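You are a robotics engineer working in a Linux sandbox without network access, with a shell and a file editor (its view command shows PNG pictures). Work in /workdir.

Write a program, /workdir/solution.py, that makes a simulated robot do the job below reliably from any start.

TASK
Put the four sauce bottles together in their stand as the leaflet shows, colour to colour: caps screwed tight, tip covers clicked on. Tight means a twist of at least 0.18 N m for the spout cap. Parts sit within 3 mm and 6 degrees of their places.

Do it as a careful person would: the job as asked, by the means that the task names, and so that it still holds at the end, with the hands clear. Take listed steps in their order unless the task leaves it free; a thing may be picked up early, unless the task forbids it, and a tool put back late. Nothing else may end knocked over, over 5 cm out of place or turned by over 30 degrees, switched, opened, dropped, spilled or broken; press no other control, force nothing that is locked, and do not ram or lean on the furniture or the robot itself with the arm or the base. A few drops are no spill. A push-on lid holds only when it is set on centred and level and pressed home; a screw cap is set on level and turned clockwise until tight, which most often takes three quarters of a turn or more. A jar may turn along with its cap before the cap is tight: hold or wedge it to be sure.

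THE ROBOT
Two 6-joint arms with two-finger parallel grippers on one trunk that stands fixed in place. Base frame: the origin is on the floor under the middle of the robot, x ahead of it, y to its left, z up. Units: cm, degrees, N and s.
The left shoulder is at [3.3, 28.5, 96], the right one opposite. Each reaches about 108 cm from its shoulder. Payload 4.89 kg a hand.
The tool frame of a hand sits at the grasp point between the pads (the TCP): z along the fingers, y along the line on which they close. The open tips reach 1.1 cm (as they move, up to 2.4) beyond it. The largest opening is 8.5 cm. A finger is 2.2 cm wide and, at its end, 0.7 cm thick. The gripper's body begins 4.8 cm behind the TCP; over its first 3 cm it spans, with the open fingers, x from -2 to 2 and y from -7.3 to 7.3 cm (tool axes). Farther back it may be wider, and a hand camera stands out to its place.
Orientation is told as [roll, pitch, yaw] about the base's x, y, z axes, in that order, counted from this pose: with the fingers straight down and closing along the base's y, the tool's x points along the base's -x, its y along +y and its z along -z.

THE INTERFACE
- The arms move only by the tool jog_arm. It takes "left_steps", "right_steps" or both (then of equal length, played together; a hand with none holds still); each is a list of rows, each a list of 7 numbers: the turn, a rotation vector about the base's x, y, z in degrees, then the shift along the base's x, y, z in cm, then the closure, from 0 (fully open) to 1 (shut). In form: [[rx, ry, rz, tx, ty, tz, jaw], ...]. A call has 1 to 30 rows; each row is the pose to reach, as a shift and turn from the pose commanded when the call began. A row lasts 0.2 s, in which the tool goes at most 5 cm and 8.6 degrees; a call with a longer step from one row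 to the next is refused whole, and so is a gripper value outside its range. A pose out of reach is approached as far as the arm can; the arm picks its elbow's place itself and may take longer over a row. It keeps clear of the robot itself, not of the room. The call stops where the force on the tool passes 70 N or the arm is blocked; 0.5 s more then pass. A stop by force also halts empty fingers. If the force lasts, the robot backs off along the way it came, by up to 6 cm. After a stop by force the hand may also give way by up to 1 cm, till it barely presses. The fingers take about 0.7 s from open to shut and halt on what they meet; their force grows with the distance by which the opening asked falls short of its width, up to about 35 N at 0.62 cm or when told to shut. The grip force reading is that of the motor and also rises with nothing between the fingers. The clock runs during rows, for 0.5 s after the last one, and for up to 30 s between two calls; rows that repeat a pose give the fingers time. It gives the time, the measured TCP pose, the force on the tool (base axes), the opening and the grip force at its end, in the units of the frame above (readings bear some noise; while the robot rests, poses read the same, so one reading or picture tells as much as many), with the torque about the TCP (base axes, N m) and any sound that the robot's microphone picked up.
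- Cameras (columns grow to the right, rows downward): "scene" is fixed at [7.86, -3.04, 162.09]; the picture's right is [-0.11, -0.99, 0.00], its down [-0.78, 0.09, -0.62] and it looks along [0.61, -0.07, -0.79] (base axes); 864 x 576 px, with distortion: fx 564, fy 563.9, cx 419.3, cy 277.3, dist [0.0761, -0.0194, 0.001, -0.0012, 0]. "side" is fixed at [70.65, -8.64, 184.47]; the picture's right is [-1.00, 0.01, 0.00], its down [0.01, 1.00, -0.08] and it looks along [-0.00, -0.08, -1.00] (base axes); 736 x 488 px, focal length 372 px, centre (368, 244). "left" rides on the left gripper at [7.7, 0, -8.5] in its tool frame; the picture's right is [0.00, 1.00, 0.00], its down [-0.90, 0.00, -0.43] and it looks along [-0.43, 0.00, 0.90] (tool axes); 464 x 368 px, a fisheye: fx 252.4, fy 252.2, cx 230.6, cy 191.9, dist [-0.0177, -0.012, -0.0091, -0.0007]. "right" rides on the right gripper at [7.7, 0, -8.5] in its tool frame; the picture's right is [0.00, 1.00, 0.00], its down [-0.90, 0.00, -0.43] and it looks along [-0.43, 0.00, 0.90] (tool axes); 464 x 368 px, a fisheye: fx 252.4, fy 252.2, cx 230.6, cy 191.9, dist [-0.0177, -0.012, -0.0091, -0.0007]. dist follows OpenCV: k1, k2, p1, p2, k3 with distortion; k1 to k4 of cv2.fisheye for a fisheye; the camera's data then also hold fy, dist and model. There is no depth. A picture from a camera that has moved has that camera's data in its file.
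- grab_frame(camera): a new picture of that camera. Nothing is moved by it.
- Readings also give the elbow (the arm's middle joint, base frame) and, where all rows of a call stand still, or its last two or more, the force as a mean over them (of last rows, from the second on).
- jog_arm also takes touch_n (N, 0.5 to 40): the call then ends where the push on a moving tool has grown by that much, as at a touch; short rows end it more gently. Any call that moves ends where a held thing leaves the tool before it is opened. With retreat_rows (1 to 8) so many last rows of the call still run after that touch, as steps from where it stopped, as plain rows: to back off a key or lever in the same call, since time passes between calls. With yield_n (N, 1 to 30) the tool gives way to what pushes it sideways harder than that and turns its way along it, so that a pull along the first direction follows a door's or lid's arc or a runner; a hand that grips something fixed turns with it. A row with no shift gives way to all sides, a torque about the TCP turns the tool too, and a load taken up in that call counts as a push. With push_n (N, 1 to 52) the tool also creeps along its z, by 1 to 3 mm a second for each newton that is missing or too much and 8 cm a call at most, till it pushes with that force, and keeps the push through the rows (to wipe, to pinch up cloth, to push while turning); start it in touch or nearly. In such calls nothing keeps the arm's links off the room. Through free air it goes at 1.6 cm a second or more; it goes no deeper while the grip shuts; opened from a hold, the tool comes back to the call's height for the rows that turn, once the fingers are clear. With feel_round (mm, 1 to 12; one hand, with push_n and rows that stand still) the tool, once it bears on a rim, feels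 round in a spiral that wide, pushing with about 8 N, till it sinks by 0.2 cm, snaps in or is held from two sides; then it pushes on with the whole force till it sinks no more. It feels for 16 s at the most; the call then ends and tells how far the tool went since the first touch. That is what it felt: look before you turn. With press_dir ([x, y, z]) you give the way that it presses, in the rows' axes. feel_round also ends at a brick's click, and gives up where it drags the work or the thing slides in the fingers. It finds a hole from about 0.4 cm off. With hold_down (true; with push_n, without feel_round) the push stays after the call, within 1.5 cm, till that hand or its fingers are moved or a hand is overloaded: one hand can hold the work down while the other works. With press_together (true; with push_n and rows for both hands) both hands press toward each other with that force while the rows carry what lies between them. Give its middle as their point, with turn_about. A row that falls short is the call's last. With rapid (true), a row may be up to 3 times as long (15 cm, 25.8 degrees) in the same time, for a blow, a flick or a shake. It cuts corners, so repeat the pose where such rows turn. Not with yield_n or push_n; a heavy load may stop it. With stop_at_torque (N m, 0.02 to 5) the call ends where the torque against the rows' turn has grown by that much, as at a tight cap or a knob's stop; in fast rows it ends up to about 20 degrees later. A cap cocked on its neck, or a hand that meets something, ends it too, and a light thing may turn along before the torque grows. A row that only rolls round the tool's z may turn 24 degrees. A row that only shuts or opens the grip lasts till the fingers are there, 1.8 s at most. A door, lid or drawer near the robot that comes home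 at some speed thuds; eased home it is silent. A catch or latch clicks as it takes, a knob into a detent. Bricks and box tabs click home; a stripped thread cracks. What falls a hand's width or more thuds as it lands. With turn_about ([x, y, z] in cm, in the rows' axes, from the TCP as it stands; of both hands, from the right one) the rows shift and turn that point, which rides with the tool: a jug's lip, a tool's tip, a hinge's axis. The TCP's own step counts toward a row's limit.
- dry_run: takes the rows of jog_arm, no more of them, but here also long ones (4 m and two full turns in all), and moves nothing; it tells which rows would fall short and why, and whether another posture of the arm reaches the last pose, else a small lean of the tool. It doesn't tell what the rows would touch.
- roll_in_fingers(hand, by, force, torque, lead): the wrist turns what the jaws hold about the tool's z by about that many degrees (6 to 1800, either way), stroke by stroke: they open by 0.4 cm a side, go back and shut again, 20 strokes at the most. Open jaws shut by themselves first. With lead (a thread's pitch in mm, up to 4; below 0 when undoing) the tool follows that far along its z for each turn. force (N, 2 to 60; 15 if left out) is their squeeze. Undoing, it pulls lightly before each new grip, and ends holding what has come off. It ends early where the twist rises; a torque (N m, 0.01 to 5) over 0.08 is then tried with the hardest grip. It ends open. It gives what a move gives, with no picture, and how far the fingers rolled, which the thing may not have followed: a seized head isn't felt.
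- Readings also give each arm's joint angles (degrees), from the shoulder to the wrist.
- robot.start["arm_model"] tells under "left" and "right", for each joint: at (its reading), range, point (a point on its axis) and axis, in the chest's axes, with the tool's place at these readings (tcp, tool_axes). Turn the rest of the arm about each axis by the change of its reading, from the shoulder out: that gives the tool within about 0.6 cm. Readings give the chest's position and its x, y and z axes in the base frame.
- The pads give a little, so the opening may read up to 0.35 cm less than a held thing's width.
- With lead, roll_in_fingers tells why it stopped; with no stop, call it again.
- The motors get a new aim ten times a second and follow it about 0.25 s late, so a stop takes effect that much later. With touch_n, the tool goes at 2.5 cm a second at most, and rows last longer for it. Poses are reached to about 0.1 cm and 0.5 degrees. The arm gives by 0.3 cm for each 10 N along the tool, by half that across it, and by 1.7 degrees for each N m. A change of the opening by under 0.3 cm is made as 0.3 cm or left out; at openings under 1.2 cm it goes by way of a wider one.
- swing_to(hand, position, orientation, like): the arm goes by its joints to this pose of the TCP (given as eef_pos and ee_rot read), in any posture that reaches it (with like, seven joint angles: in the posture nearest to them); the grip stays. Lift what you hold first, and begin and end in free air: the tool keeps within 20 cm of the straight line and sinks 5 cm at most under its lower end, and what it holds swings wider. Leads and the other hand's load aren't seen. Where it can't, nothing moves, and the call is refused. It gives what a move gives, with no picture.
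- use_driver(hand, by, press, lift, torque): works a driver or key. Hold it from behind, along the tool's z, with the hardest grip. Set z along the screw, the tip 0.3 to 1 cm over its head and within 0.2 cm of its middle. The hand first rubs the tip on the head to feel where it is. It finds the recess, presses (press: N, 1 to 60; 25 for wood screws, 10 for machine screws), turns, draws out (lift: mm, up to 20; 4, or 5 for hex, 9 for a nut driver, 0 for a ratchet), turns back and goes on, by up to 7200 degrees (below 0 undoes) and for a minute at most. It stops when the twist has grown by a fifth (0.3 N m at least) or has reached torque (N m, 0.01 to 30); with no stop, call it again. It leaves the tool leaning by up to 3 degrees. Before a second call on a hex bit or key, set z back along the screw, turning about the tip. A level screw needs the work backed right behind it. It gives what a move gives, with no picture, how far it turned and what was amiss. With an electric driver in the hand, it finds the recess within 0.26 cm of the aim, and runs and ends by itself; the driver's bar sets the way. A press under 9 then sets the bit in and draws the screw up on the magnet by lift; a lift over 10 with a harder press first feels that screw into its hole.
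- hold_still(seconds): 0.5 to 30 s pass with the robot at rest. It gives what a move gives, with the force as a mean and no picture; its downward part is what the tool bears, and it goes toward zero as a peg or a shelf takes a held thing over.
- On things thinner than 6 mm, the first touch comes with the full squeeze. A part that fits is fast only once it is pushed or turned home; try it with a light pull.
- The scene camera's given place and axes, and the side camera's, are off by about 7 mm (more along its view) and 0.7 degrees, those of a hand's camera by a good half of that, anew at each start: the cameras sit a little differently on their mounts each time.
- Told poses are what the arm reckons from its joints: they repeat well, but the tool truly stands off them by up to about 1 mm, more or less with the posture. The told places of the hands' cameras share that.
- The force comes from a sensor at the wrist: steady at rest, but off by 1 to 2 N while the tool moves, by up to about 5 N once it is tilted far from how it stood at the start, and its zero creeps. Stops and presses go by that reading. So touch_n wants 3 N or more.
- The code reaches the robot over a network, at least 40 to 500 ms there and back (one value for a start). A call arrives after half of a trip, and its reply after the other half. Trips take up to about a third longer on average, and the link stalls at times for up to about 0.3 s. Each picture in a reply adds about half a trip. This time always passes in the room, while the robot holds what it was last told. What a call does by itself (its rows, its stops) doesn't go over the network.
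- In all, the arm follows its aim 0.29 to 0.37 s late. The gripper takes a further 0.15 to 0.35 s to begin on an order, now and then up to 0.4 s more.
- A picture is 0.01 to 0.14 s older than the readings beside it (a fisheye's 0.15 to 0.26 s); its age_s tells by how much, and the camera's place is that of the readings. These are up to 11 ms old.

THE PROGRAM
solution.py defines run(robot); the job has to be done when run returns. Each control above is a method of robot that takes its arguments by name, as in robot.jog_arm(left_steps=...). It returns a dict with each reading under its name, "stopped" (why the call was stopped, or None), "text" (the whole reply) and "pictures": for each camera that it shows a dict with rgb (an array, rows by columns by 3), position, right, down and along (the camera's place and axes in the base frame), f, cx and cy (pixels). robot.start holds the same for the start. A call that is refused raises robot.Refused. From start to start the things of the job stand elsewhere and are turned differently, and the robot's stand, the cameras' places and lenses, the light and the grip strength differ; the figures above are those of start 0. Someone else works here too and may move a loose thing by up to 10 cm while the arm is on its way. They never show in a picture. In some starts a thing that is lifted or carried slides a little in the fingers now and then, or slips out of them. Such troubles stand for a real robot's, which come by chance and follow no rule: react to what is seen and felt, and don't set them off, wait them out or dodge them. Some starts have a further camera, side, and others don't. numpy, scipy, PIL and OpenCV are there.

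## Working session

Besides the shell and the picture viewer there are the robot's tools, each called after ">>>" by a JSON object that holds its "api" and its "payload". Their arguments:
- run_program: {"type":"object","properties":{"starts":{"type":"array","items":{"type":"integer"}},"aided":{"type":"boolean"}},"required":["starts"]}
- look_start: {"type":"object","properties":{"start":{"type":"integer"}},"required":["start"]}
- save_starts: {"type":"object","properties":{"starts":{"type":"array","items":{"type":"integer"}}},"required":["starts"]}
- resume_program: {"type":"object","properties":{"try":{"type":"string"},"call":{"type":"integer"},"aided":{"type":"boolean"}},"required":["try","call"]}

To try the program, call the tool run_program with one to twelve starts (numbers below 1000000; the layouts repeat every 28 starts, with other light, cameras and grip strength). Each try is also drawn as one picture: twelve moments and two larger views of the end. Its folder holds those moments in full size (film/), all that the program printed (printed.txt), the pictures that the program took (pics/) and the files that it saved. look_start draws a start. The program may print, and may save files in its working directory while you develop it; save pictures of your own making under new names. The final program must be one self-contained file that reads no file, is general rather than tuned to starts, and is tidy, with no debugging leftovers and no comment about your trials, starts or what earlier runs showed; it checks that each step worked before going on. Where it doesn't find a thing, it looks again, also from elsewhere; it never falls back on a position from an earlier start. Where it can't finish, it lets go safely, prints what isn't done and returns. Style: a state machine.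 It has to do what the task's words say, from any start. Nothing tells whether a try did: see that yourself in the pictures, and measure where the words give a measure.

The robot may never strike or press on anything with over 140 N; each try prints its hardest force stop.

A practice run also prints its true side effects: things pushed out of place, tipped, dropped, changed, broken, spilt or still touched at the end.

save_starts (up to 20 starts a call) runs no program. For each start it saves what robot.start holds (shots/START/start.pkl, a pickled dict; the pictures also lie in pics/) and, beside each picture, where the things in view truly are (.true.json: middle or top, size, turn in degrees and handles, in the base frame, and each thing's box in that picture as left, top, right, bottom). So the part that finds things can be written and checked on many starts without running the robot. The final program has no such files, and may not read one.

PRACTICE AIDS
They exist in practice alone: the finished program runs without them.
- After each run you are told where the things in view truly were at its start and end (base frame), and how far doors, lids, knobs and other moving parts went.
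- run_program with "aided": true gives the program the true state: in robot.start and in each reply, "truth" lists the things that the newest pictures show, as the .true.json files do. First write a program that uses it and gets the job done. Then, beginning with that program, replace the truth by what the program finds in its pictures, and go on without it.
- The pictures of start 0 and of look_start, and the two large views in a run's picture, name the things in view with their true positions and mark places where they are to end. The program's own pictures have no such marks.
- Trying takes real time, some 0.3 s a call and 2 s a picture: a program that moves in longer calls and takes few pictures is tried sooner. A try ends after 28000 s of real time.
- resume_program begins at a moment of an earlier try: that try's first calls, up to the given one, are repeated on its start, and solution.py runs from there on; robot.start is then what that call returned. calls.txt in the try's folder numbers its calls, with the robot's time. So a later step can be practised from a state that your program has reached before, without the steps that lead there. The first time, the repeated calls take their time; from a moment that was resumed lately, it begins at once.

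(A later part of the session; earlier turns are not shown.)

>>> {"api": "run_program", "payload": {"starts": [113,114,115,116,117,118]}}

```text
start 113: the program ran to its end; ended at 2304 s after 934 calls; force stops 0; side effects: none; picture: runs/067_start113/film.png
truly, at the start (base frame, cm): bottle stand middle [72.6, 8.2, 74.4], turned -48.0 degrees; chocolate bottle middle [54.0, 31.9, 79.1], turned -45.0 degrees; neck seal middle [45.1, 30.1, 73.6], turned -45.0 degrees; drip valve middle [90.5, -34.0, 73.0], turned -66.0 degrees; caramel bottle middle [63.8, 31.7, 79.1], turned 30.0 degrees; neck seal middle [51.5, 23.7, 73.6], turned -45.0 degrees; drip valve middle [95.0, -11.4, 73.6], turned -45.0 degrees; berry bottle middle [72.6, 24.3, 78.5], turned -144.0 degrees; neck seal middle [43.7, 22.3, 73.6], turned -45.0 degrees; drip valve middle [70.1, -9.9, 73.0], turned 79.0 degrees; mint bottle middle [64.9, 50.7, 78.5], turned -89.0 degrees; neck seal middle [50.8, 16.0, 73.6], turned -45.0 degrees; drip valve middle [75.1, -13.3, 73.0], turned 149.0 degrees; spout cap middle [88.6, 14.4, 73.7], turned -78.0 degrees; tip cover middle [83.9, -24.8, 72.7], turned -28.0 degrees; spout cap middle [104.6, -10.3, 75.3], turned -45.0 degrees
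truly, at the end (base frame, cm): bottle stand middle [72.7, 8.1, 74.4], turned -48.0 degrees; chocolate bottle middle [66.1, 16.5, 79.5], turned -127.0 degrees; neck seal middle [66.1, 16.4, 84.4], turned 124.0 degrees; drip valve middle [66.2, 16.5, 86.3], turned -116.0 degrees; caramel bottle middle [70.9, 11.2, 79.5], turned -128.0 degrees; neck seal middle [75.6, 5.9, 84.4], turned 106.0 degrees; drip valve middle [80.3, 0.7, 86.3], turned -64.0 degrees; berry bottle middle [75.7, 5.9, 79.5], turned 24.0 degrees; neck seal middle [70.9, 11.2, 84.4], turned 122.0 degrees; drip valve middle [75.7, 5.9, 86.3], turned -24.0 degrees; mint bottle middle [80.4, 0.8, 79.5], turned 141.0 degrees; neck seal middle [80.4, 0.8, 84.4], turned -57.0 degrees; drip valve middle [70.9, 11.2, 86.3], turned 88.0 degrees; spout cap middle [66.1, 16.5, 87.4], turned 136.0 degrees; tip cover middle [66.1, 16.5, 90.2], turned -157.0 degrees; spout cap middle [70.9, 11.2, 87.4], turned -170.0 degrees
Setback in bring: the brown bottle has slipped.
Setback in pick_up: the brown bottle has moved.
Setback in pick_up: the fingers have closed to 0.0 cm on the brown bottle.
The brown cap is tight at 0.33 N m.
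The yellow cap is tight at 0.35 N m.
The red cap is tight at 0.39 N m.
The green cap is tight at 0.39 N m.
All four bottles are put together.

start 114: the program ran to its end; ended at 1594 s after 710 calls; force stops 0; side effects: none; picture: runs/067_start114/film.png
truly, at the start (base frame, cm): bottle stand middle [73.6, 9.4, 74.4], turned -43.0 degrees; chocolate bottle middle [54.0, 31.9, 79.1], turned -45.0 degrees; neck seal middle [45.1, 30.1, 73.6], turned -45.0 degrees; drip valve middle [66.0, -7.7, 73.0], turned 59.0 degrees; caramel bottle middle [34.1, 19.4, 78.5], turned -128.0 degrees; neck seal middle [51.5, 23.7, 73.6], turned -45.0 degrees; drip valve middle [91.8, -13.6, 73.6], turned -42.0 degrees; berry bottle middle [61.7, 4.7, 78.5], turned -117.0 degrees; neck seal middle [43.7, 22.3, 73.6], turned -45.0 degrees; drip valve middle [67.6, -14.4, 73.0], turned 38.0 degrees; mint bottle middle [64.8, 29.6, 79.1], turned -162.0 degrees; neck seal middle [50.8, 16.0, 73.6], turned -45.0 degrees; drip valve middle [98.1, -31.2, 73.0], turned -156.0 degrees; spout cap middle [108.4, -17.8, 73.7], turned 134.0 degrees; tip cover middle [71.8, -6.8, 72.7], turned -63.0 degrees; spout cap middle [104.1, -25.1, 74.2], turned 170.0 degrees
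truly, at the end (base frame, cm): bottle stand middle [73.6, 9.4, 74.4], turned -43.0 degrees; chocolate bottle middle [66.3, 17.4, 79.5], turned -130.0 degrees; neck seal middle [71.6, 12.5, 84.4], turned 69.0 degrees; drip valve middle [71.6, 12.5, 86.3], turned -82.0 degrees; caramel bottle middle [71.6, 12.5, 79.5], turned 59.0 degrees; neck seal middle [81.8, 2.8, 84.4], turned 29.0 degrees; drip valve middle [76.8, 7.7, 86.3], turned -96.0 degrees; berry bottle middle [76.8, 7.7, 79.5], turned -155.0 degrees; neck seal middle [76.9, 7.7, 84.4], turned 143.0 degrees; drip valve middle [66.3, 17.4, 86.3], turned -4.0 degrees; mint bottle middle [81.9, 2.8, 79.5], turned -180.0 degrees; neck seal middle [66.4, 17.3, 84.4], turned -41.0 degrees; drip valve middle [81.9, 2.8, 86.3], turned -64.0 degrees; spout cap middle [66.3, 17.4, 87.4], turned -161.0 degrees; tip cover middle [66.3, 17.4, 90.2], turned -150.0 degrees; spout cap middle [71.6, 12.5, 87.4], turned 159.0 degrees
The brown cap is tight at 0.48 N m.
The yellow cap is tight at 0.36 N m.
The red cap is tight at 0.53 N m.
The green cap is tight at 0.38 N m.
All four bottles are put together.

start 115: the program ran to its end; ended at 1723 s after 693 calls; force stops 0; side effects: none; picture: runs/067_start115/film.png
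truly, at the start (base frame, cm): bottle stand middle [66.0, -7.0, 74.4], turned -45.0 degrees; chocolate bottle middle [46.9, 17.7, 79.1], turned -45.0 degrees; neck seal middle [38.0, 16.0, 73.6], turned -45.0 degrees; drip valve middle [84.5, -51.0, 73.0], turned 133.0 degrees; caramel bottle middle [41.8, 22.1, 79.1], turned 142.0 degrees; neck seal middle [44.4, 9.6, 73.6], turned -45.0 degrees; drip valve middle [86.5, -27.5, 73.6], turned -45.0 degrees; berry bottle middle [61.8, 35.0, 78.5], turned 25.0 degrees; neck seal middle [36.6, 8.2, 73.6], turned -45.0 degrees; drip valve middle [77.3, -40.4, 73.3], turned -34.0 degrees; mint bottle middle [34.4, 0.6, 78.5], turned 38.0 degrees; neck seal middle [43.7, 1.8, 73.6], turned -45.0 degrees; drip valve middle [94.3, -44.3, 73.0], turned 103.0 degrees; spout cap middle [78.6, -5.9, 73.7], turned -86.0 degrees; tip cover middle [63.5, -26.1, 72.7], turned 120.0 degrees; spout cap middle [108.6, -17.4, 74.2], turned 151.0 degrees
truly, at the end (base frame, cm): bottle stand middle [66.0, -7.0, 74.4], turned -45.0 degrees; chocolate bottle middle [59.1, 1.1, 79.5], turned -154.0 degrees; neck seal middle [59.0, 1.1, 84.4], turned 69.0 degrees; caramel bottle middle [64.1, -3.8, 79.5], turned 16.0 degrees; neck seal middle [69.1, -9.0, 84.4], turned 114.0 degrees; drip valve middle [59.0, 1.1, 86.3], turned -158.0 degrees; berry bottle middle [69.0, -9.0, 79.5], turned -42.0 degrees; neck seal middle [64.2, -3.9, 84.4], turned 116.0 degrees; drip valve middle [69.1, -9.0, 86.3], turned -141.0 degrees; mint bottle middle [74.1, -13.9, 79.5], turned -64.0 degrees; neck seal middle [74.2, -13.9, 84.4], turned -70.0 degrees; drip valve middle [74.1, -14.0, 86.3], turned 47.0 degrees; spout cap middle [59.1, 1.1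, 87.4], turned 82.0 degrees; tip cover middle [59.1, 1.1, 90.2], turned -170.0 degrees; spout cap middle [64.1, -3.8, 87.4], turned 156.0 degrees; tip cover middle [64.1, -3.8, 90.2], turned -170.0 degrees
The brown cap is tight at 0.33 N m.
The yellow cap is tight at 0.42 N m.
The red cap is tight at 0.45 N m.
The green cap is tight at 0.35 N m.
All four bottles are put together.

start 116: the program ran to its end; ended at 1662 s after 695 calls; force stops 0; side effects: none; picture: runs/067_start116/film.png
truly, at the start (base frame, cm): bottle stand middle [64.4, -7.5, 74.4], turned -44.0 degrees; chocolate bottle middle [46.9, 17.7, 79.1], turned -45.0 degrees; neck seal middle [38.0, 16.0, 73.6], turned -45.0 degrees; drip valve middle [55.1, -15.7, 73.0], turned 85.0 degrees; caramel bottle middle [64.4, 38.2, 78.5], turned 58.0 degrees; neck seal middle [44.4, 9.6, 73.6], turned -45.0 degrees; drip valve middle [86.5, -27.5, 73.6], turned -45.0 degrees; berry bottle middle [30.6, -1.1, 78.5], turned -144.0 degrees; neck seal middle [36.6, 8.2, 73.6], turned -45.0 degrees; drip valve middle [88.7, -50.4, 73.0], turned -15.0 degrees; mint bottle middle [72.0, 4.5, 78.5], turned -174.0 degrees; neck seal middle [43.7, 1.8, 73.6], turned -45.0 degrees; drip valve middle [73.5, -39.0, 73.0], turned 45.0 degrees; spout cap middle [91.0, -45.3, 73.7], turned -156.0 degrees; tip cover middle [84.8, -3.7, 72.7], turned 68.0 degrees; spout cap middle [96.0, -26.5, 75.3], turned -45.0 degrees
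truly, at the end (base frame, cm): bottle stand middle [64.4, -7.5, 74.4], turned -44.0 degrees; chocolate bottle middle [57.3, 0.3, 79.5], turned -140.0 degrees; neck seal middle [57.3, 0.3, 84.4], turned 128.0 degrees; caramel bottle middle [62.4, -4.5, 79.5], turned -15.0 degrees; neck seal middle [67.7, -9.3, 84.4], turned 115.0 degrees; drip valve middle [57.3, 0.3, 86.3], turned -95.0 degrees; berry bottle middle [67.6, -9.4, 79.5], turned 120.0 degrees; neck seal middle [62.4, -4.6, 84.4], turned 106.0 degrees; drip valve middle [72.6, -14.2, 86.3], turned -155.0 degrees; mint bottle middle [72.6, -14.3, 79.5], turned 91.0 degrees; neck seal middle [72.7, -14.3, 84.4], turned -66.0 degrees; drip valve middle [67.6, -9.3, 86.3], turned -18.0 degrees; spout cap middle [57.3, 0.3, 87.4], turned -166.0 degrees; tip cover middle [57.3, 0.3, 90.2], turned -152.0 degrees; spout cap middle [62.4, -4.5, 87.4], turned -102.0 degrees; tip cover middle [62.4, -4.5, 90.2], turned -166.0 degrees
The brown cap is tight at 0.37 N m.
The yellow cap is tight at 0.41 N m.
The red cap is tight at 0.33 N m.
The green cap is tight at 0.34 N m.
All four bottles are put together.

start 117: the program ran to its end; ended at 1650 s after 747 calls; force stops 0; side effects: none; picture: runs/067_start117/film.png
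truly, at the start (base frame, cm): bottle stand middle [75.7, -11.1, 74.4], turned -45.0 degrees; chocolate bottle middle [57.5, 14.2, 79.1], turned -45.0 degrees; neck seal middle [48.7, 12.4, 73.6], turned -45.0 degrees; drip valve middle [96.8, -55.5, 73.0], turned 78.0 degrees; caramel bottle middle [59.5, 22.8, 79.1], turned -45.0 degrees; neck seal middle [55.0, 6.1, 73.6], turned -45.0 degrees; drip valve middle [97.1, -31.1, 73.6], turned -45.0 degrees; berry bottle middle [65.7, -19.8, 78.5], turned -94.0 degrees; neck seal middle [47.2, 4.7, 73.6], turned -45.0 degrees; drip valve middle [76.7, -27.6, 73.0], turned 51.0 degrees; mint bottle middle [79.9, 1.8, 78.5], turned 141.0 degrees; neck seal middle [54.3, -1.7, 73.6], turned -45.0 degrees; drip valve middle [97.4, -37.8, 73.6], turned -45.0 degrees; spout cap middle [105.9, -22.2, 75.3], turned -45.0 degrees; tip cover middle [76.0, -32.9, 72.7], turned 53.0 degrees; spout cap middle [105.0, -48.3, 74.2], turned 162.0 degrees
truly, at the end (base frame, cm): bottle stand middle [75.7, -11.1, 74.4], turned -45.0 degrees; chocolate bottle middle [68.9, -3.0, 79.5], turned -130.0 degrees; neck seal middle [68.9, -3.0, 84.4], turned -53.0 degrees; drip valve middle [83.9, -18.1, 86.3], turned 4.0 degrees; caramel bottle middle [73.8, -8.1, 79.5], turned -160.0 degrees; neck seal middle [78.9, -13.1, 84.4], turned -67.0 degrees; drip valve middle [73.8, -8.1, 86.3], turned -116.0 degrees; berry bottle middle [78.9, -13.0, 79.5], turned -160.0 degrees; neck seal middle [73.8, -8.2, 84.4], turned -84.0 degrees; drip valve middle [68.9, -3.0, 86.3], turned -4.0 degrees; mint bottle middle [83.9, -18.0, 79.5], turned 25.0 degrees; neck seal middle [83.9, -18.0, 84.4], turned -88.0 degrees; drip valve middle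 [78.9, -13.0, 86.3], turned -111.0 degrees; spout cap middle [68.9, -3.0, 87.4], turned 166.0 degrees; tip cover middle [68.9, -3.0, 90.2], turned -169.0 degrees; spout cap middle [73.8, -8.1, 87.4], turned 134.0 degrees
The brown cap is tight at 0.36 N m.
The yellow cap is tight at 0.40 N m.
The red cap is tight at 0.36 N m.
The green cap is tight at 0.32 N m.
All four bottles are put together.

start 118: the program ran to its end; ended at 1617 s after 767 calls; force stops 0; side effects: none; picture: runs/067_start118/film.png
truly, at the start (base frame, cm): bottle stand middle [76.2, -9.0, 74.4], turned -46.0 degrees; chocolate bottle middle [57.5, 14.2, 79.1], turned -45.0 degrees; neck seal middle [48.7, 12.4, 73.6], turned -45.0 degrees; drip valve middle [103.8, -45.5, 73.0], turned 62.0 degrees; caramel bottle middle [66.7, 30.8, 78.5], turned 46.0 degrees; neck seal middle [55.0, 6.1, 73.6], turned -45.0 degrees; drip valve middle [97.1, -31.1, 73.6], turned -45.0 degrees; berry bottle middle [55.8, -14.9, 78.5], turned 161.0 degrees; neck seal middle [47.2, 4.7, 73.6], turned -45.0 degrees; drip valve middle [88.1, -45.3, 73.0], turned 81.0 degrees; mint bottle middle [50.3, -8.8, 78.5], turned -54.0 degrees; neck seal middle [54.3, -1.7, 73.6], turned -45.0 degrees; drip valve middle [91.5, -51.5, 73.0], turned 154.0 degrees; spout cap middle [105.9, -22.2, 75.3], turned -45.0 degrees; tip cover middle [77.9, -26.7, 72.7], turned -105.0 degrees; spout cap middle [99.4, -54.8, 74.2], turned 78.0 degrees
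truly, at the end (base frame, cm): bottle stand middle [76.2, -9.0, 74.4], turned -46.0 degrees; chocolate bottle middle [69.3, -0.8, 79.5], turned 174.0 degrees; neck seal middle [69.3, -0.8, 84.4], turned -111.0 degrees; drip valve middle [84.3, -16.2, 86.3], turned 2.0 degrees; caramel bottle middle [74.4, -5.9, 79.5], turned -2.0 degrees; neck seal middle [84.4, -16.1, 84.4], turned -59.0 degrees; drip valve middle [79.3, -10.9, 86.3], turned -104.0 degrees; berry bottle middle [79.3, -11.0, 79.5], turned 90.0 degrees; neck seal middle [79.3, -11.0, 84.4], turned -57.0 degrees; drip valve middle [74.4, -5.9, 86.3], turned 4.0 degrees; mint bottle middle [84.3, -16.2, 79.5], turned -152.0 degrees; neck seal middle [74.4, -5.9, 84.4], turned -49.0 degrees; drip valve middle [69.3, -0.8, 86.3], turned 57.0 degrees; spout cap middle [69.3, -0.8, 87.4], turned 173.0 degrees; tip cover middle [69.3, -0.8, 90.2], turned -169.0 degrees; spout cap middle [74.4, -5.9, 87.4], turned 149.0 degrees
The brown cap is tight at 0.50 N m.
The yellow cap is tight at 0.33 N m.
The red cap is tight at 0.33 N m.
The green cap is tight at 0.35 N m.
Setback in bring: the green cover has slipped.
Setback in pick_up: the fingers have closed to 0.0 cm on the green cover.
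All four bottles are put together.
```

```bash
cd /workdir/dev; cat ends.py; ./py ends.py 067_start113 067_start114 067_start115 067_start116 067_start117 067_start118; ls /workdir/runs/067_start113 /workdir/runs/067_start113/film
```

```text
"ends.py RUN...: the last two hand pictures of runs"
from m import *
ims=[]
for R in sys.argv[1:]:
    for d in sorted(glob.glob(f'/workdir/runs/{R}*')):
        for f in sorted(glob.glob(d+'/pics/*.png'),key=lambda f:int(os.path.basename(f).split('_')[0]))[-2:]:
            im=cv2.imread(f)[...,::-1].copy(); im=cv2.resize(im,None,fx=.8,fy=.8,interpolation=cv2.INTER_AREA); cv2.putText(im,d[-11:]+' '+os.path.basename(f),(5,14),0,0.45,(0,255,0),1); ims.append(im)
save(ims,4)
/workdir/runs/067_start113:
calls.txt
film
film.png
pics
printed.txt
solution.py

/workdir/runs/067_start113/film:
00_0s.png
01_71s.png
02_135s.png
03_218s.png
04_340s.png
05_530s.png
06_824s.png
07_1022s.png
08_1261s.png
09_1554s.png
10_1914s.png
11_2304s.png
```

View /workdir/tmp/a.png

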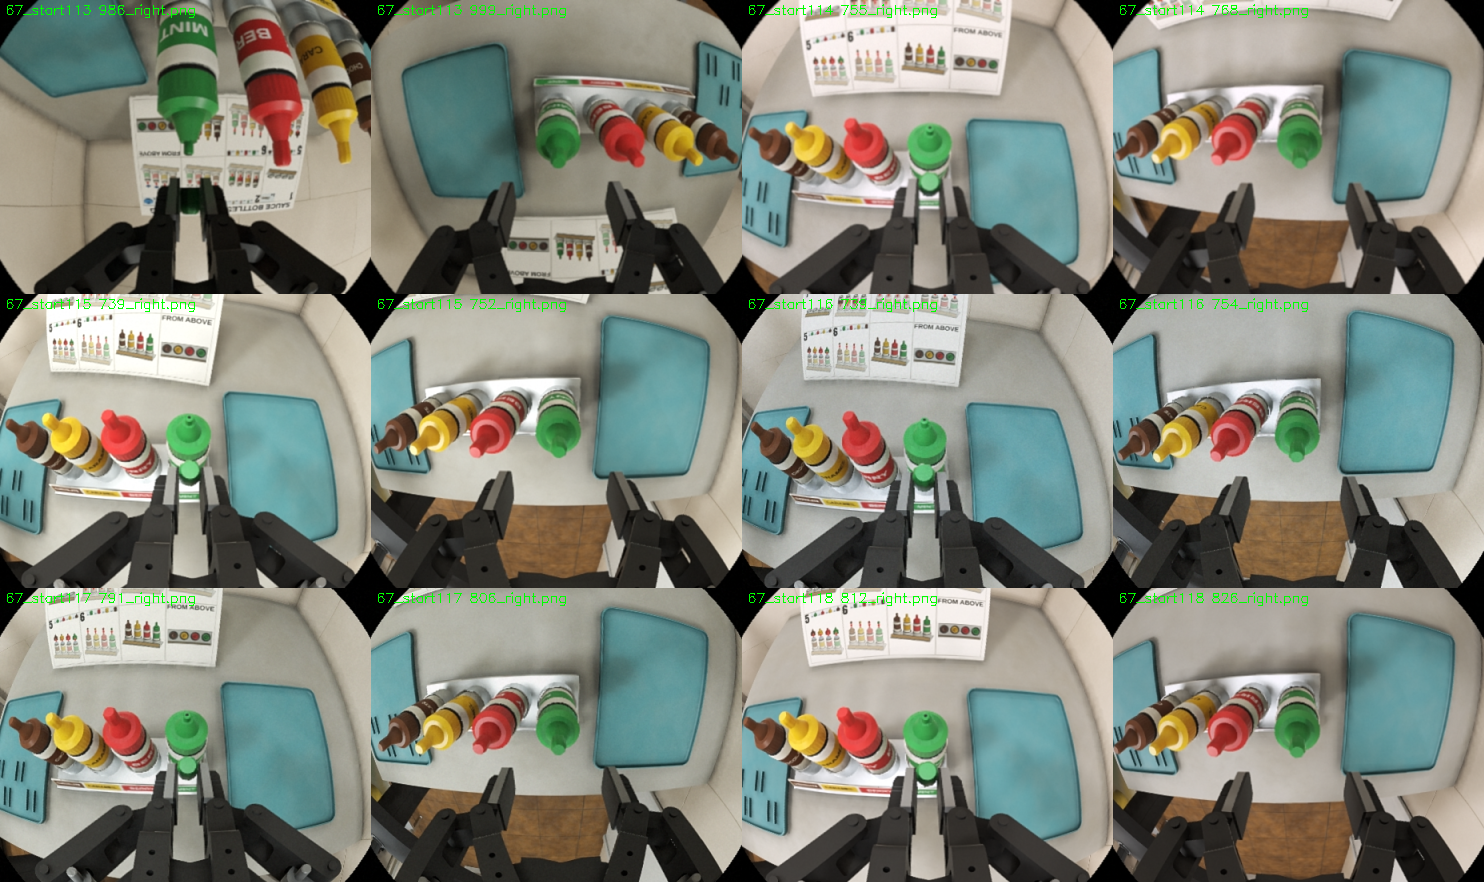

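```bash
cd /workdir; sed -n '420,$p' dev/src/8_*; sed -n 1,60p solution.py; grep -n "open(\|truth\|np.save\|imwrite\|pickle\|start [0-9]\|trial\|TODO" solution.py; awk 'length>120' solution.py | wc -l
```

```text
        touched = arm.feel_down(1.5)
        for force in (26, 38, 52) if touched else ():
            if not self.link.heard("snap"):
                arm.jog([(np.zeros(3), np.zeros(3))] * 10, push_n=force)
        excess = arm.pose.position[2] - home.position[2]
        arm.back_off(UP * 5.0)
        if not touched or not self.link.heard("snap") and abs(excess) > 0.25:
            raise Setback("the cover has not clicked on")
        return self.check_fit

    def check_fit(self):
        """See that the part sits in its place, from further sides if need be."""
        arm, room = self.arm, self.room
        part = room.fitted[self.step]
        arm.grip(6.0)
        for side in (None, -room.stand.v, room.stand.u):
            view = arm.look() if side is None else arm.look_at(part.top, CLOSE_LOOK, room.stack(self.sauce), side)
            point = locate_fitted(part, view)
            if point is not None and norm((point - part.middle) * FLAT) < 0.5:
                return self.next_step
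        raise Setback(f"the {part} is not seen in its place")

    # ---- tightening

    def hold_bottle(self):
        """Bring both hands to a bottle, see that it is where it was, and take it by its body."""
        for _ in range(3):
            plan = self.teamwork = plan_tightening(self.arms, self.sauce)
            if plan is None:
                raise Setback("the hands cannot both get at the bottle")
            plan.twister.park()
            plan.holder.travel(plan.before, BODY_OPENING)
            plan.twister.travel(plan.above, HOLDS["cap"][0].opening)
            cap = self.room.fitted["cap", self.sauce]
            point = locate_fitted(cap, plan.twister.look())
            if point is not None and norm((point - cap.middle) * FLAT) < 0.45:
                if not plan.holder.glide(plan.body):
                    raise Setback("the fingers met something on their way to the bottle")
                plan.holder.grip(BODY_GRIP)
                return self.tighten
            if point is None:
                plan.twister.park()
                self.locate_stand(plan.holder)
            else:
                self.room.move_stack(self.sauce, point)
        raise Setback(f"the {self.sauce} cap is not seen in its place")

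    def tighten(self):
        """Twist the cap of the held bottle until it is tight."""
        plan, axis = self.teamwork, self.room.seat("cap", self.sauce).middle
        twister = plan.twister
        if not twister.glide(plan.skirt):
            raise Setback("the fingers met something on their way to the cap")
        for _ in range(20):
            torque = self.twist_cap(twister, axis)
            twister.grip(HOLDS["cap"][0].opening)
            if torque >= TIGHT_TORQUE:
                print(f"The {self.sauce} cap is tight at {torque:.2f} N m.")
                self.tight.add(self.sauce)
                twister.back_off(UP * 6.0)
                plan.holder.grip(BODY_OPENING)
                plan.holder.back_off(plan.before.position - plan.body.position)
                return self.next_step
            if torque > 2 * LOOSE_TORQUE:  # the cap is at its stop, but the bottle turns along
                plan.holder.grip(0.0)
            twister.twist(turn_vector(plan.skirt.rotation @ twister.pose.rotation.T)[2], axis)
            twister.settle(plan.skirt)
        raise Setback("the cap does not get tight")

    def twist_cap(self, arm, axis):
        """One stroke on a cap, in small steps wherever it may be at its stop; gives its second highest torque."""
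        start, idle, small_steps, torques = arm.pose, arm.torque_about(axis), 4, [0.0, 0.0]
        arm.grip(0.0)
        if abs(arm.width - HOLDS["cap"][0].width) > 0.3:
            raise Setback("the fingers have missed the cap")
        while sorted(torques)[-2] < TIGHT_TORQUE and len(torques) < 45:
            left = STROKE - start.gap(arm.pose)[1]
            if small_steps and left > -12:
                arm.twist(-1.0 if torques[-1] > TIGHT_TORQUE else -2.0, axis)
                small_steps -= 1
            elif left > 4 and arm.twist(-left, axis, step=3.0, stop_at_torque=LOOSE_TORQUE):
                small_steps = 6
            else:
                break
            torques.append(arm.torque_about(axis) - idle)
            small_steps = max(small_steps, 3 * (torques[-1] > LOOSE_TORQUE))
        return sorted(torques)[-2]

    # ---- setbacks and endings

    def recover(self):
        """Get the hands empty and clear, so that the step can begin anew."""
        room = self.room
        if self.grasp:
            room.failed_grasps.append(self.grasp)
        unseated = room.fitted.pop(self.step, None)
        for arm in self.arms:
            if arm.held and arm.still_holds():
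                arm.back_off(UP * 3.0)
                return self.set_aside
        lost = next((arm.load for arm in self.arms if arm.held), None)
        self.clear_hands()
        if unseated or lost and room.over_cup(lost, self.sauce, 6.0):
            room.loose.append(self.seat)
        elif lost:
            self.part = lost
            return self.search
        if not room.stand:
            return self.survey
        return self.next_step if self.setbacks[self.step] % 3 else self.review

    def clear_hands(self):
        for arm in sorted(self.arms, key=lambda arm: -arm.pose.position[2]):
            arm.held = None
            if arm.pose.position[2] < 100:
                arm.grip(min(arm.width + 1.2, FULL_OPENING))
                arm.withdraw()

    def give_up(self):
        """Leave this bottle unfinished: put down what is held, and go on with the others."""
        self.abandoned.add(self.sauce)
        for arm in self.arms:
            with suppress(Setback):
                if arm.held and arm.still_holds():
                    self.set_aside()
            with suppress(Setback):
                if arm.held:
                    arm.feel_down(arm.load.lowest - TABLE_TOP + 1, step=1.0)
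        with suppress(Setback):
            self.clear_hands()
        return self.next_step if self.room.stand else self.finish

    def finish(self):
        for arm in self.arms:
            with suppress(Setback):
                arm.park()
        names = {"twist": "tightening of the cap"}
        left = [f"{names.get(kind, kind)} ({sauce})" for kind, sauce in self.steps_left()]
        print("Not done: " + ", ".join(left) + "." if left else "All four bottles are put together.")


def run(robot):
    Job(robot).run()
"""Put four sauce bottles together in their stand, colour to colour.

The program is a state machine (class Job). It surveys the table with the hand cameras and then
works through the leaflet: bottles, neck seals, drip valves, spout caps, tightening, tip covers.
Each part is looked at right before it is taken, again in the hand, and once more in its place.

Units are cm, degrees, N and N m. Places are in the robot's base frame unless told otherwise.
"""
from collections import Counter, namedtuple
from contextlib import suppress
from functools import lru_cache, partial
from itertools import combinations, compress, cycle, permutations, product
from math import acos, asin, atan2, cos, degrees, hypot, radians, sin, sqrt

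import cv2
import numpy as np
from scipy.ndimage import map_coordinates
from scipy.optimize import differential_evolution, least_squares, linear_sum_assignment
from scipy.spatial.transform import Rotation

HANDS = ("right", "left")
UP = np.array([0.0, 0.0, 1.0])
FLAT = np.array([1.0, 1.0, 0.0])


class Setback(Exception):
    """A step did not work; it may be tried again after a fresh look."""


# ---------------------------------------------------------------------------------- geometry

def norm(v):
    return np.linalg.norm(v, axis=-1)


def unit(v):
    v = np.asarray(v, float)
    return v / (norm(v)[..., None] + 1e-12)


def heading(azimuth):
    return np.array([cos(radians(azimuth)), sin(radians(azimuth)), 0.0])


def azimuth_of(v):
    return degrees(atan2(v[1], v[0]))


def angle_between(a, b):
    return degrees(acos(np.clip(unit(a) @ unit(b), -1, 1)))


def turn(vector):
    """The rotation matrix of a rotation vector in degrees."""
    return cv2.Rodrigues(np.radians(np.asarray(vector, float)))[0]


def turn_vector(matrix):
    return Rotation.from_matrix(matrix).as_rotvec(degrees=True)

583:            def errors(trial):
584:                return np.r_[((self.project_tool(points, trial) - edges) * outward).sum(1)[clear], trial[3:] * 0.8]
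701:        trials = best + grid(*map(span, halves, steps))
703:        flat = (pattern[..., 0] + 1j * pattern[..., 1]) * np.exp(1j * np.radians(trials[:, 2])).reshape(shape)
704:        flat += (trials[:, 0] + 1j * trials[:, 1]).reshape(shape)
706:        best = trials[scores.argmax()]
958:    def trial(change):
966:        candidate = trial(change - 1)
973:    fitted = trial(result.x - 1)
0
```

View /workdir/runs/067_start113/film.png

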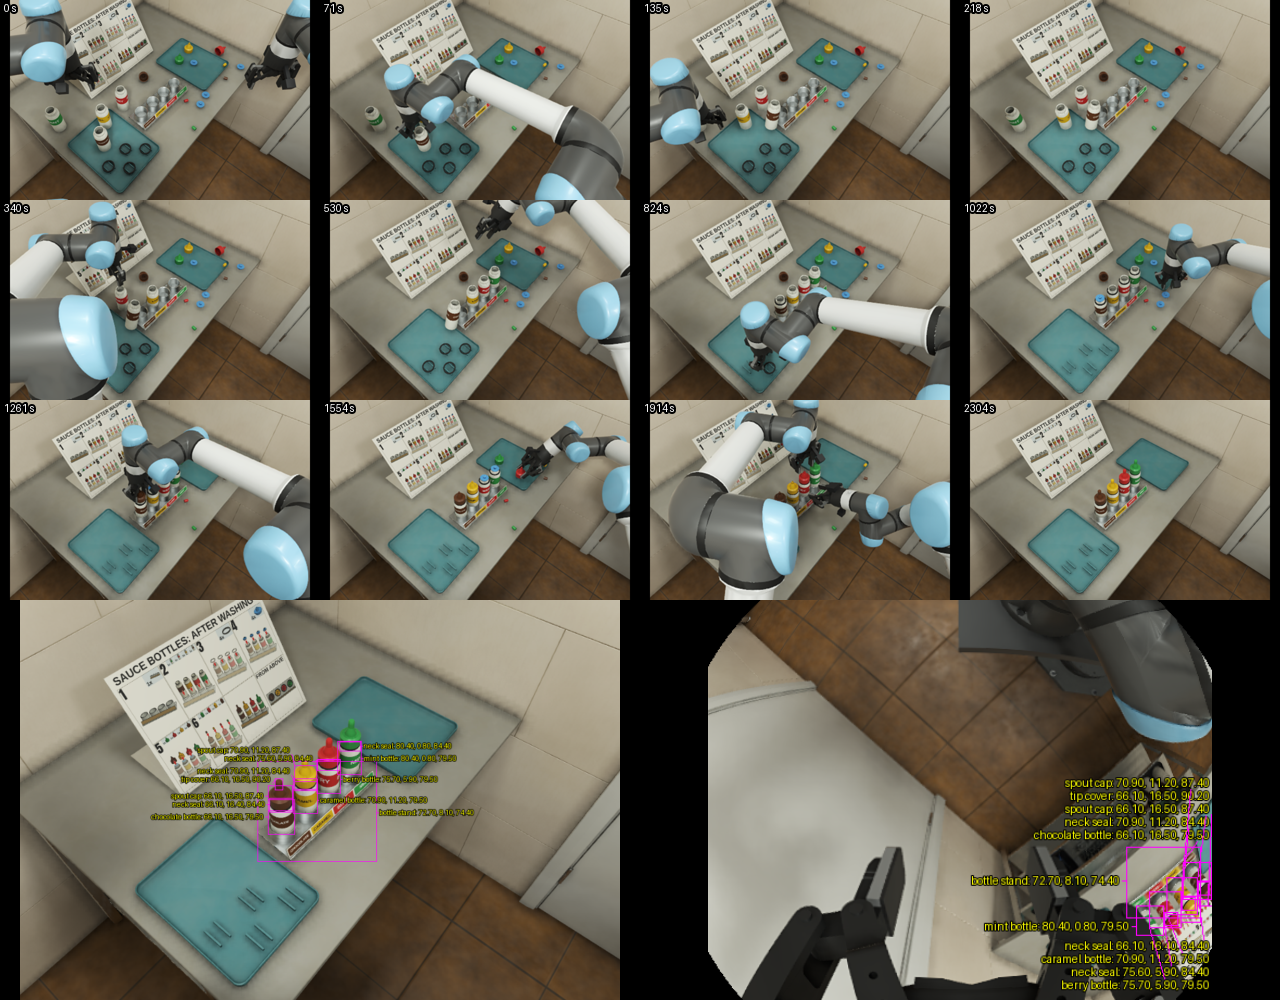

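View /workdir/runs/067_start118/film.png

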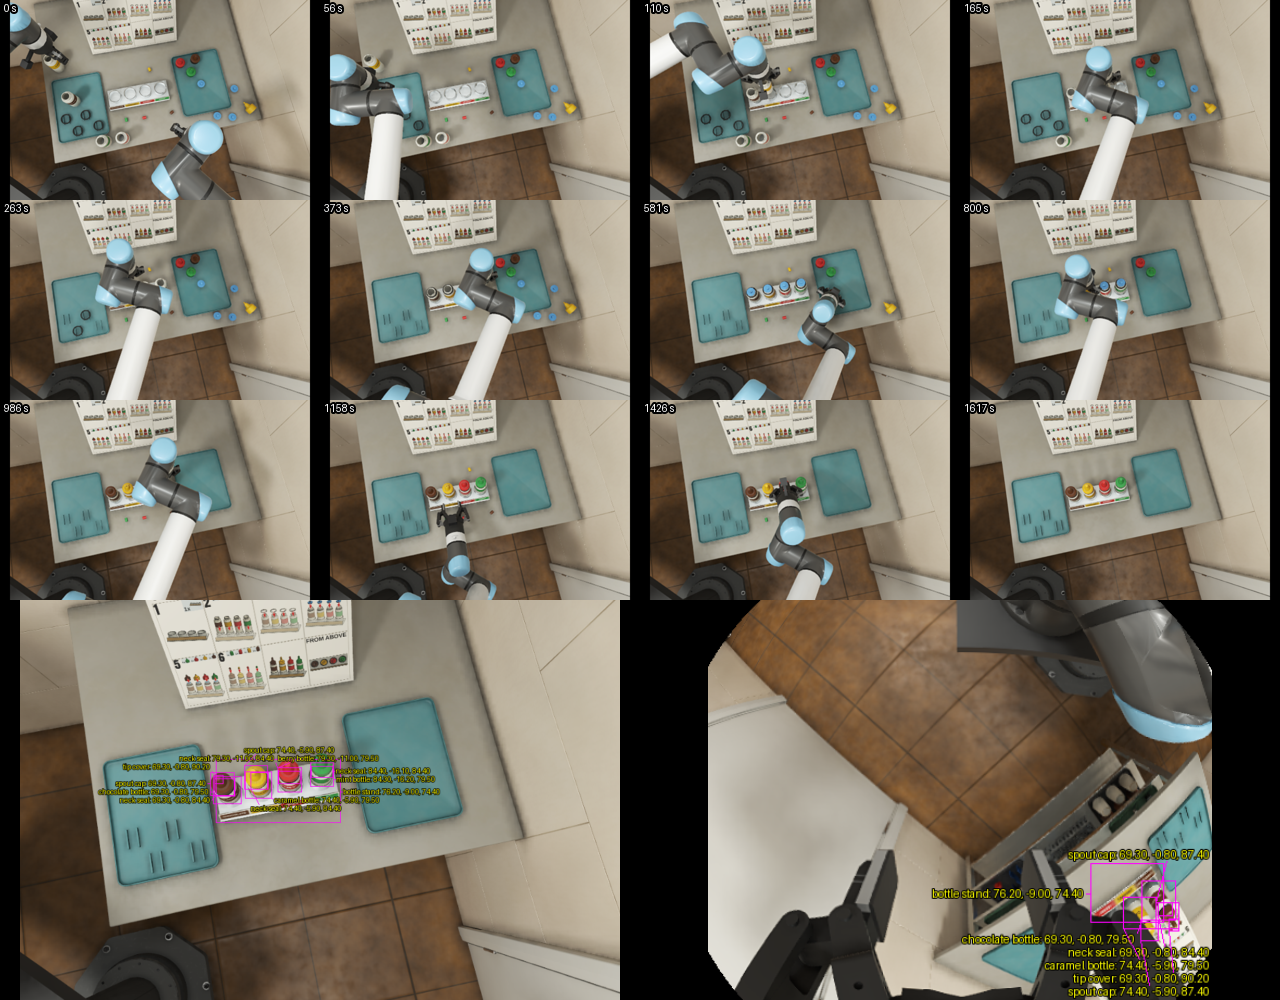

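```bash
cd /workdir; for d in runs/066_* runs/067_*; do cmp -s $d/solution.py solution.py && echo "== $d same"; grep -v "is tight" $d/printed.txt | sort | uniq -c | sort -rn | head -8; done; grep -h "is tight" runs/066_*/printed.txt runs/067_*/printed.txt | awk '{print $7}' | sort -n | sed -n '1p;$p'
```

```text
== runs/066_start105 same
      6 Setback in search: the yellow cover is nowhere to be seen.
      5 Setback in search: the black seal is nowhere to be seen.
      5 Setback in bring: the blue valve and its seat do not keep their places.
      4 Setback in search: the blue valve is nowhere to be seen.
      2 Setback in check_fit: the blue valve is not seen in its place.
      1 Setback in set_aside: the black seal has slipped.
      1 Setback in check_fit: the black seal is not seen in its place.
      1 Setback in bring: the yellow bottle has slipped.
== runs/066_start106 same
      1 All four bottles are put together.
== runs/066_start108 same
      1 All four bottles are put together.
== runs/066_start109 same
      6 Setback in search: the brown cap is nowhere to be seen.
      1 Setback in pick_up: the fingers have closed to 0.0 cm on the blue valve.
      1 Not done: cap (brown), tightening of the cap (brown), cover (brown).
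== runs/066_start111 same
      2 Setback in check_fit: the black seal is not seen in its place.
      1 Setback in bring: the brown cap has slipped.
      1 Setback in bring: the blue valve has slipped.
      1 All four bottles are put together.
== runs/066_start112 same
      1 Setback in pick_up: the blue valve has moved.
      1 Setback in check_fit: the black seal is not seen in its place.
      1 Setback in bring: the blue valve has slipped.
      1 All four bottles are put together.
== runs/067_start113 same
      1 Setback in pick_up: the fingers have closed to 0.0 cm on the brown bottle.
      1 Setback in pick_up: the brown bottle has moved.
      1 Setback in bring: the brown bottle has slipped.
      1 All four bottles are put together.
== runs/067_start114 same
      1 All four bottles are put together.
== runs/067_start115 same
      1 All four bottles are put together.
== runs/067_start116 same
      1 All four bottles are put together.
== runs/067_start117 same
      1 All four bottles are put together.
== runs/067_start118 same
      1 Setback in pick_up: the fingers have closed to 0.0 cm on the green cover.
      1 Setback in bring: the green cover has slipped.
      1 All four bottles are put together.
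0.32
0.53
```

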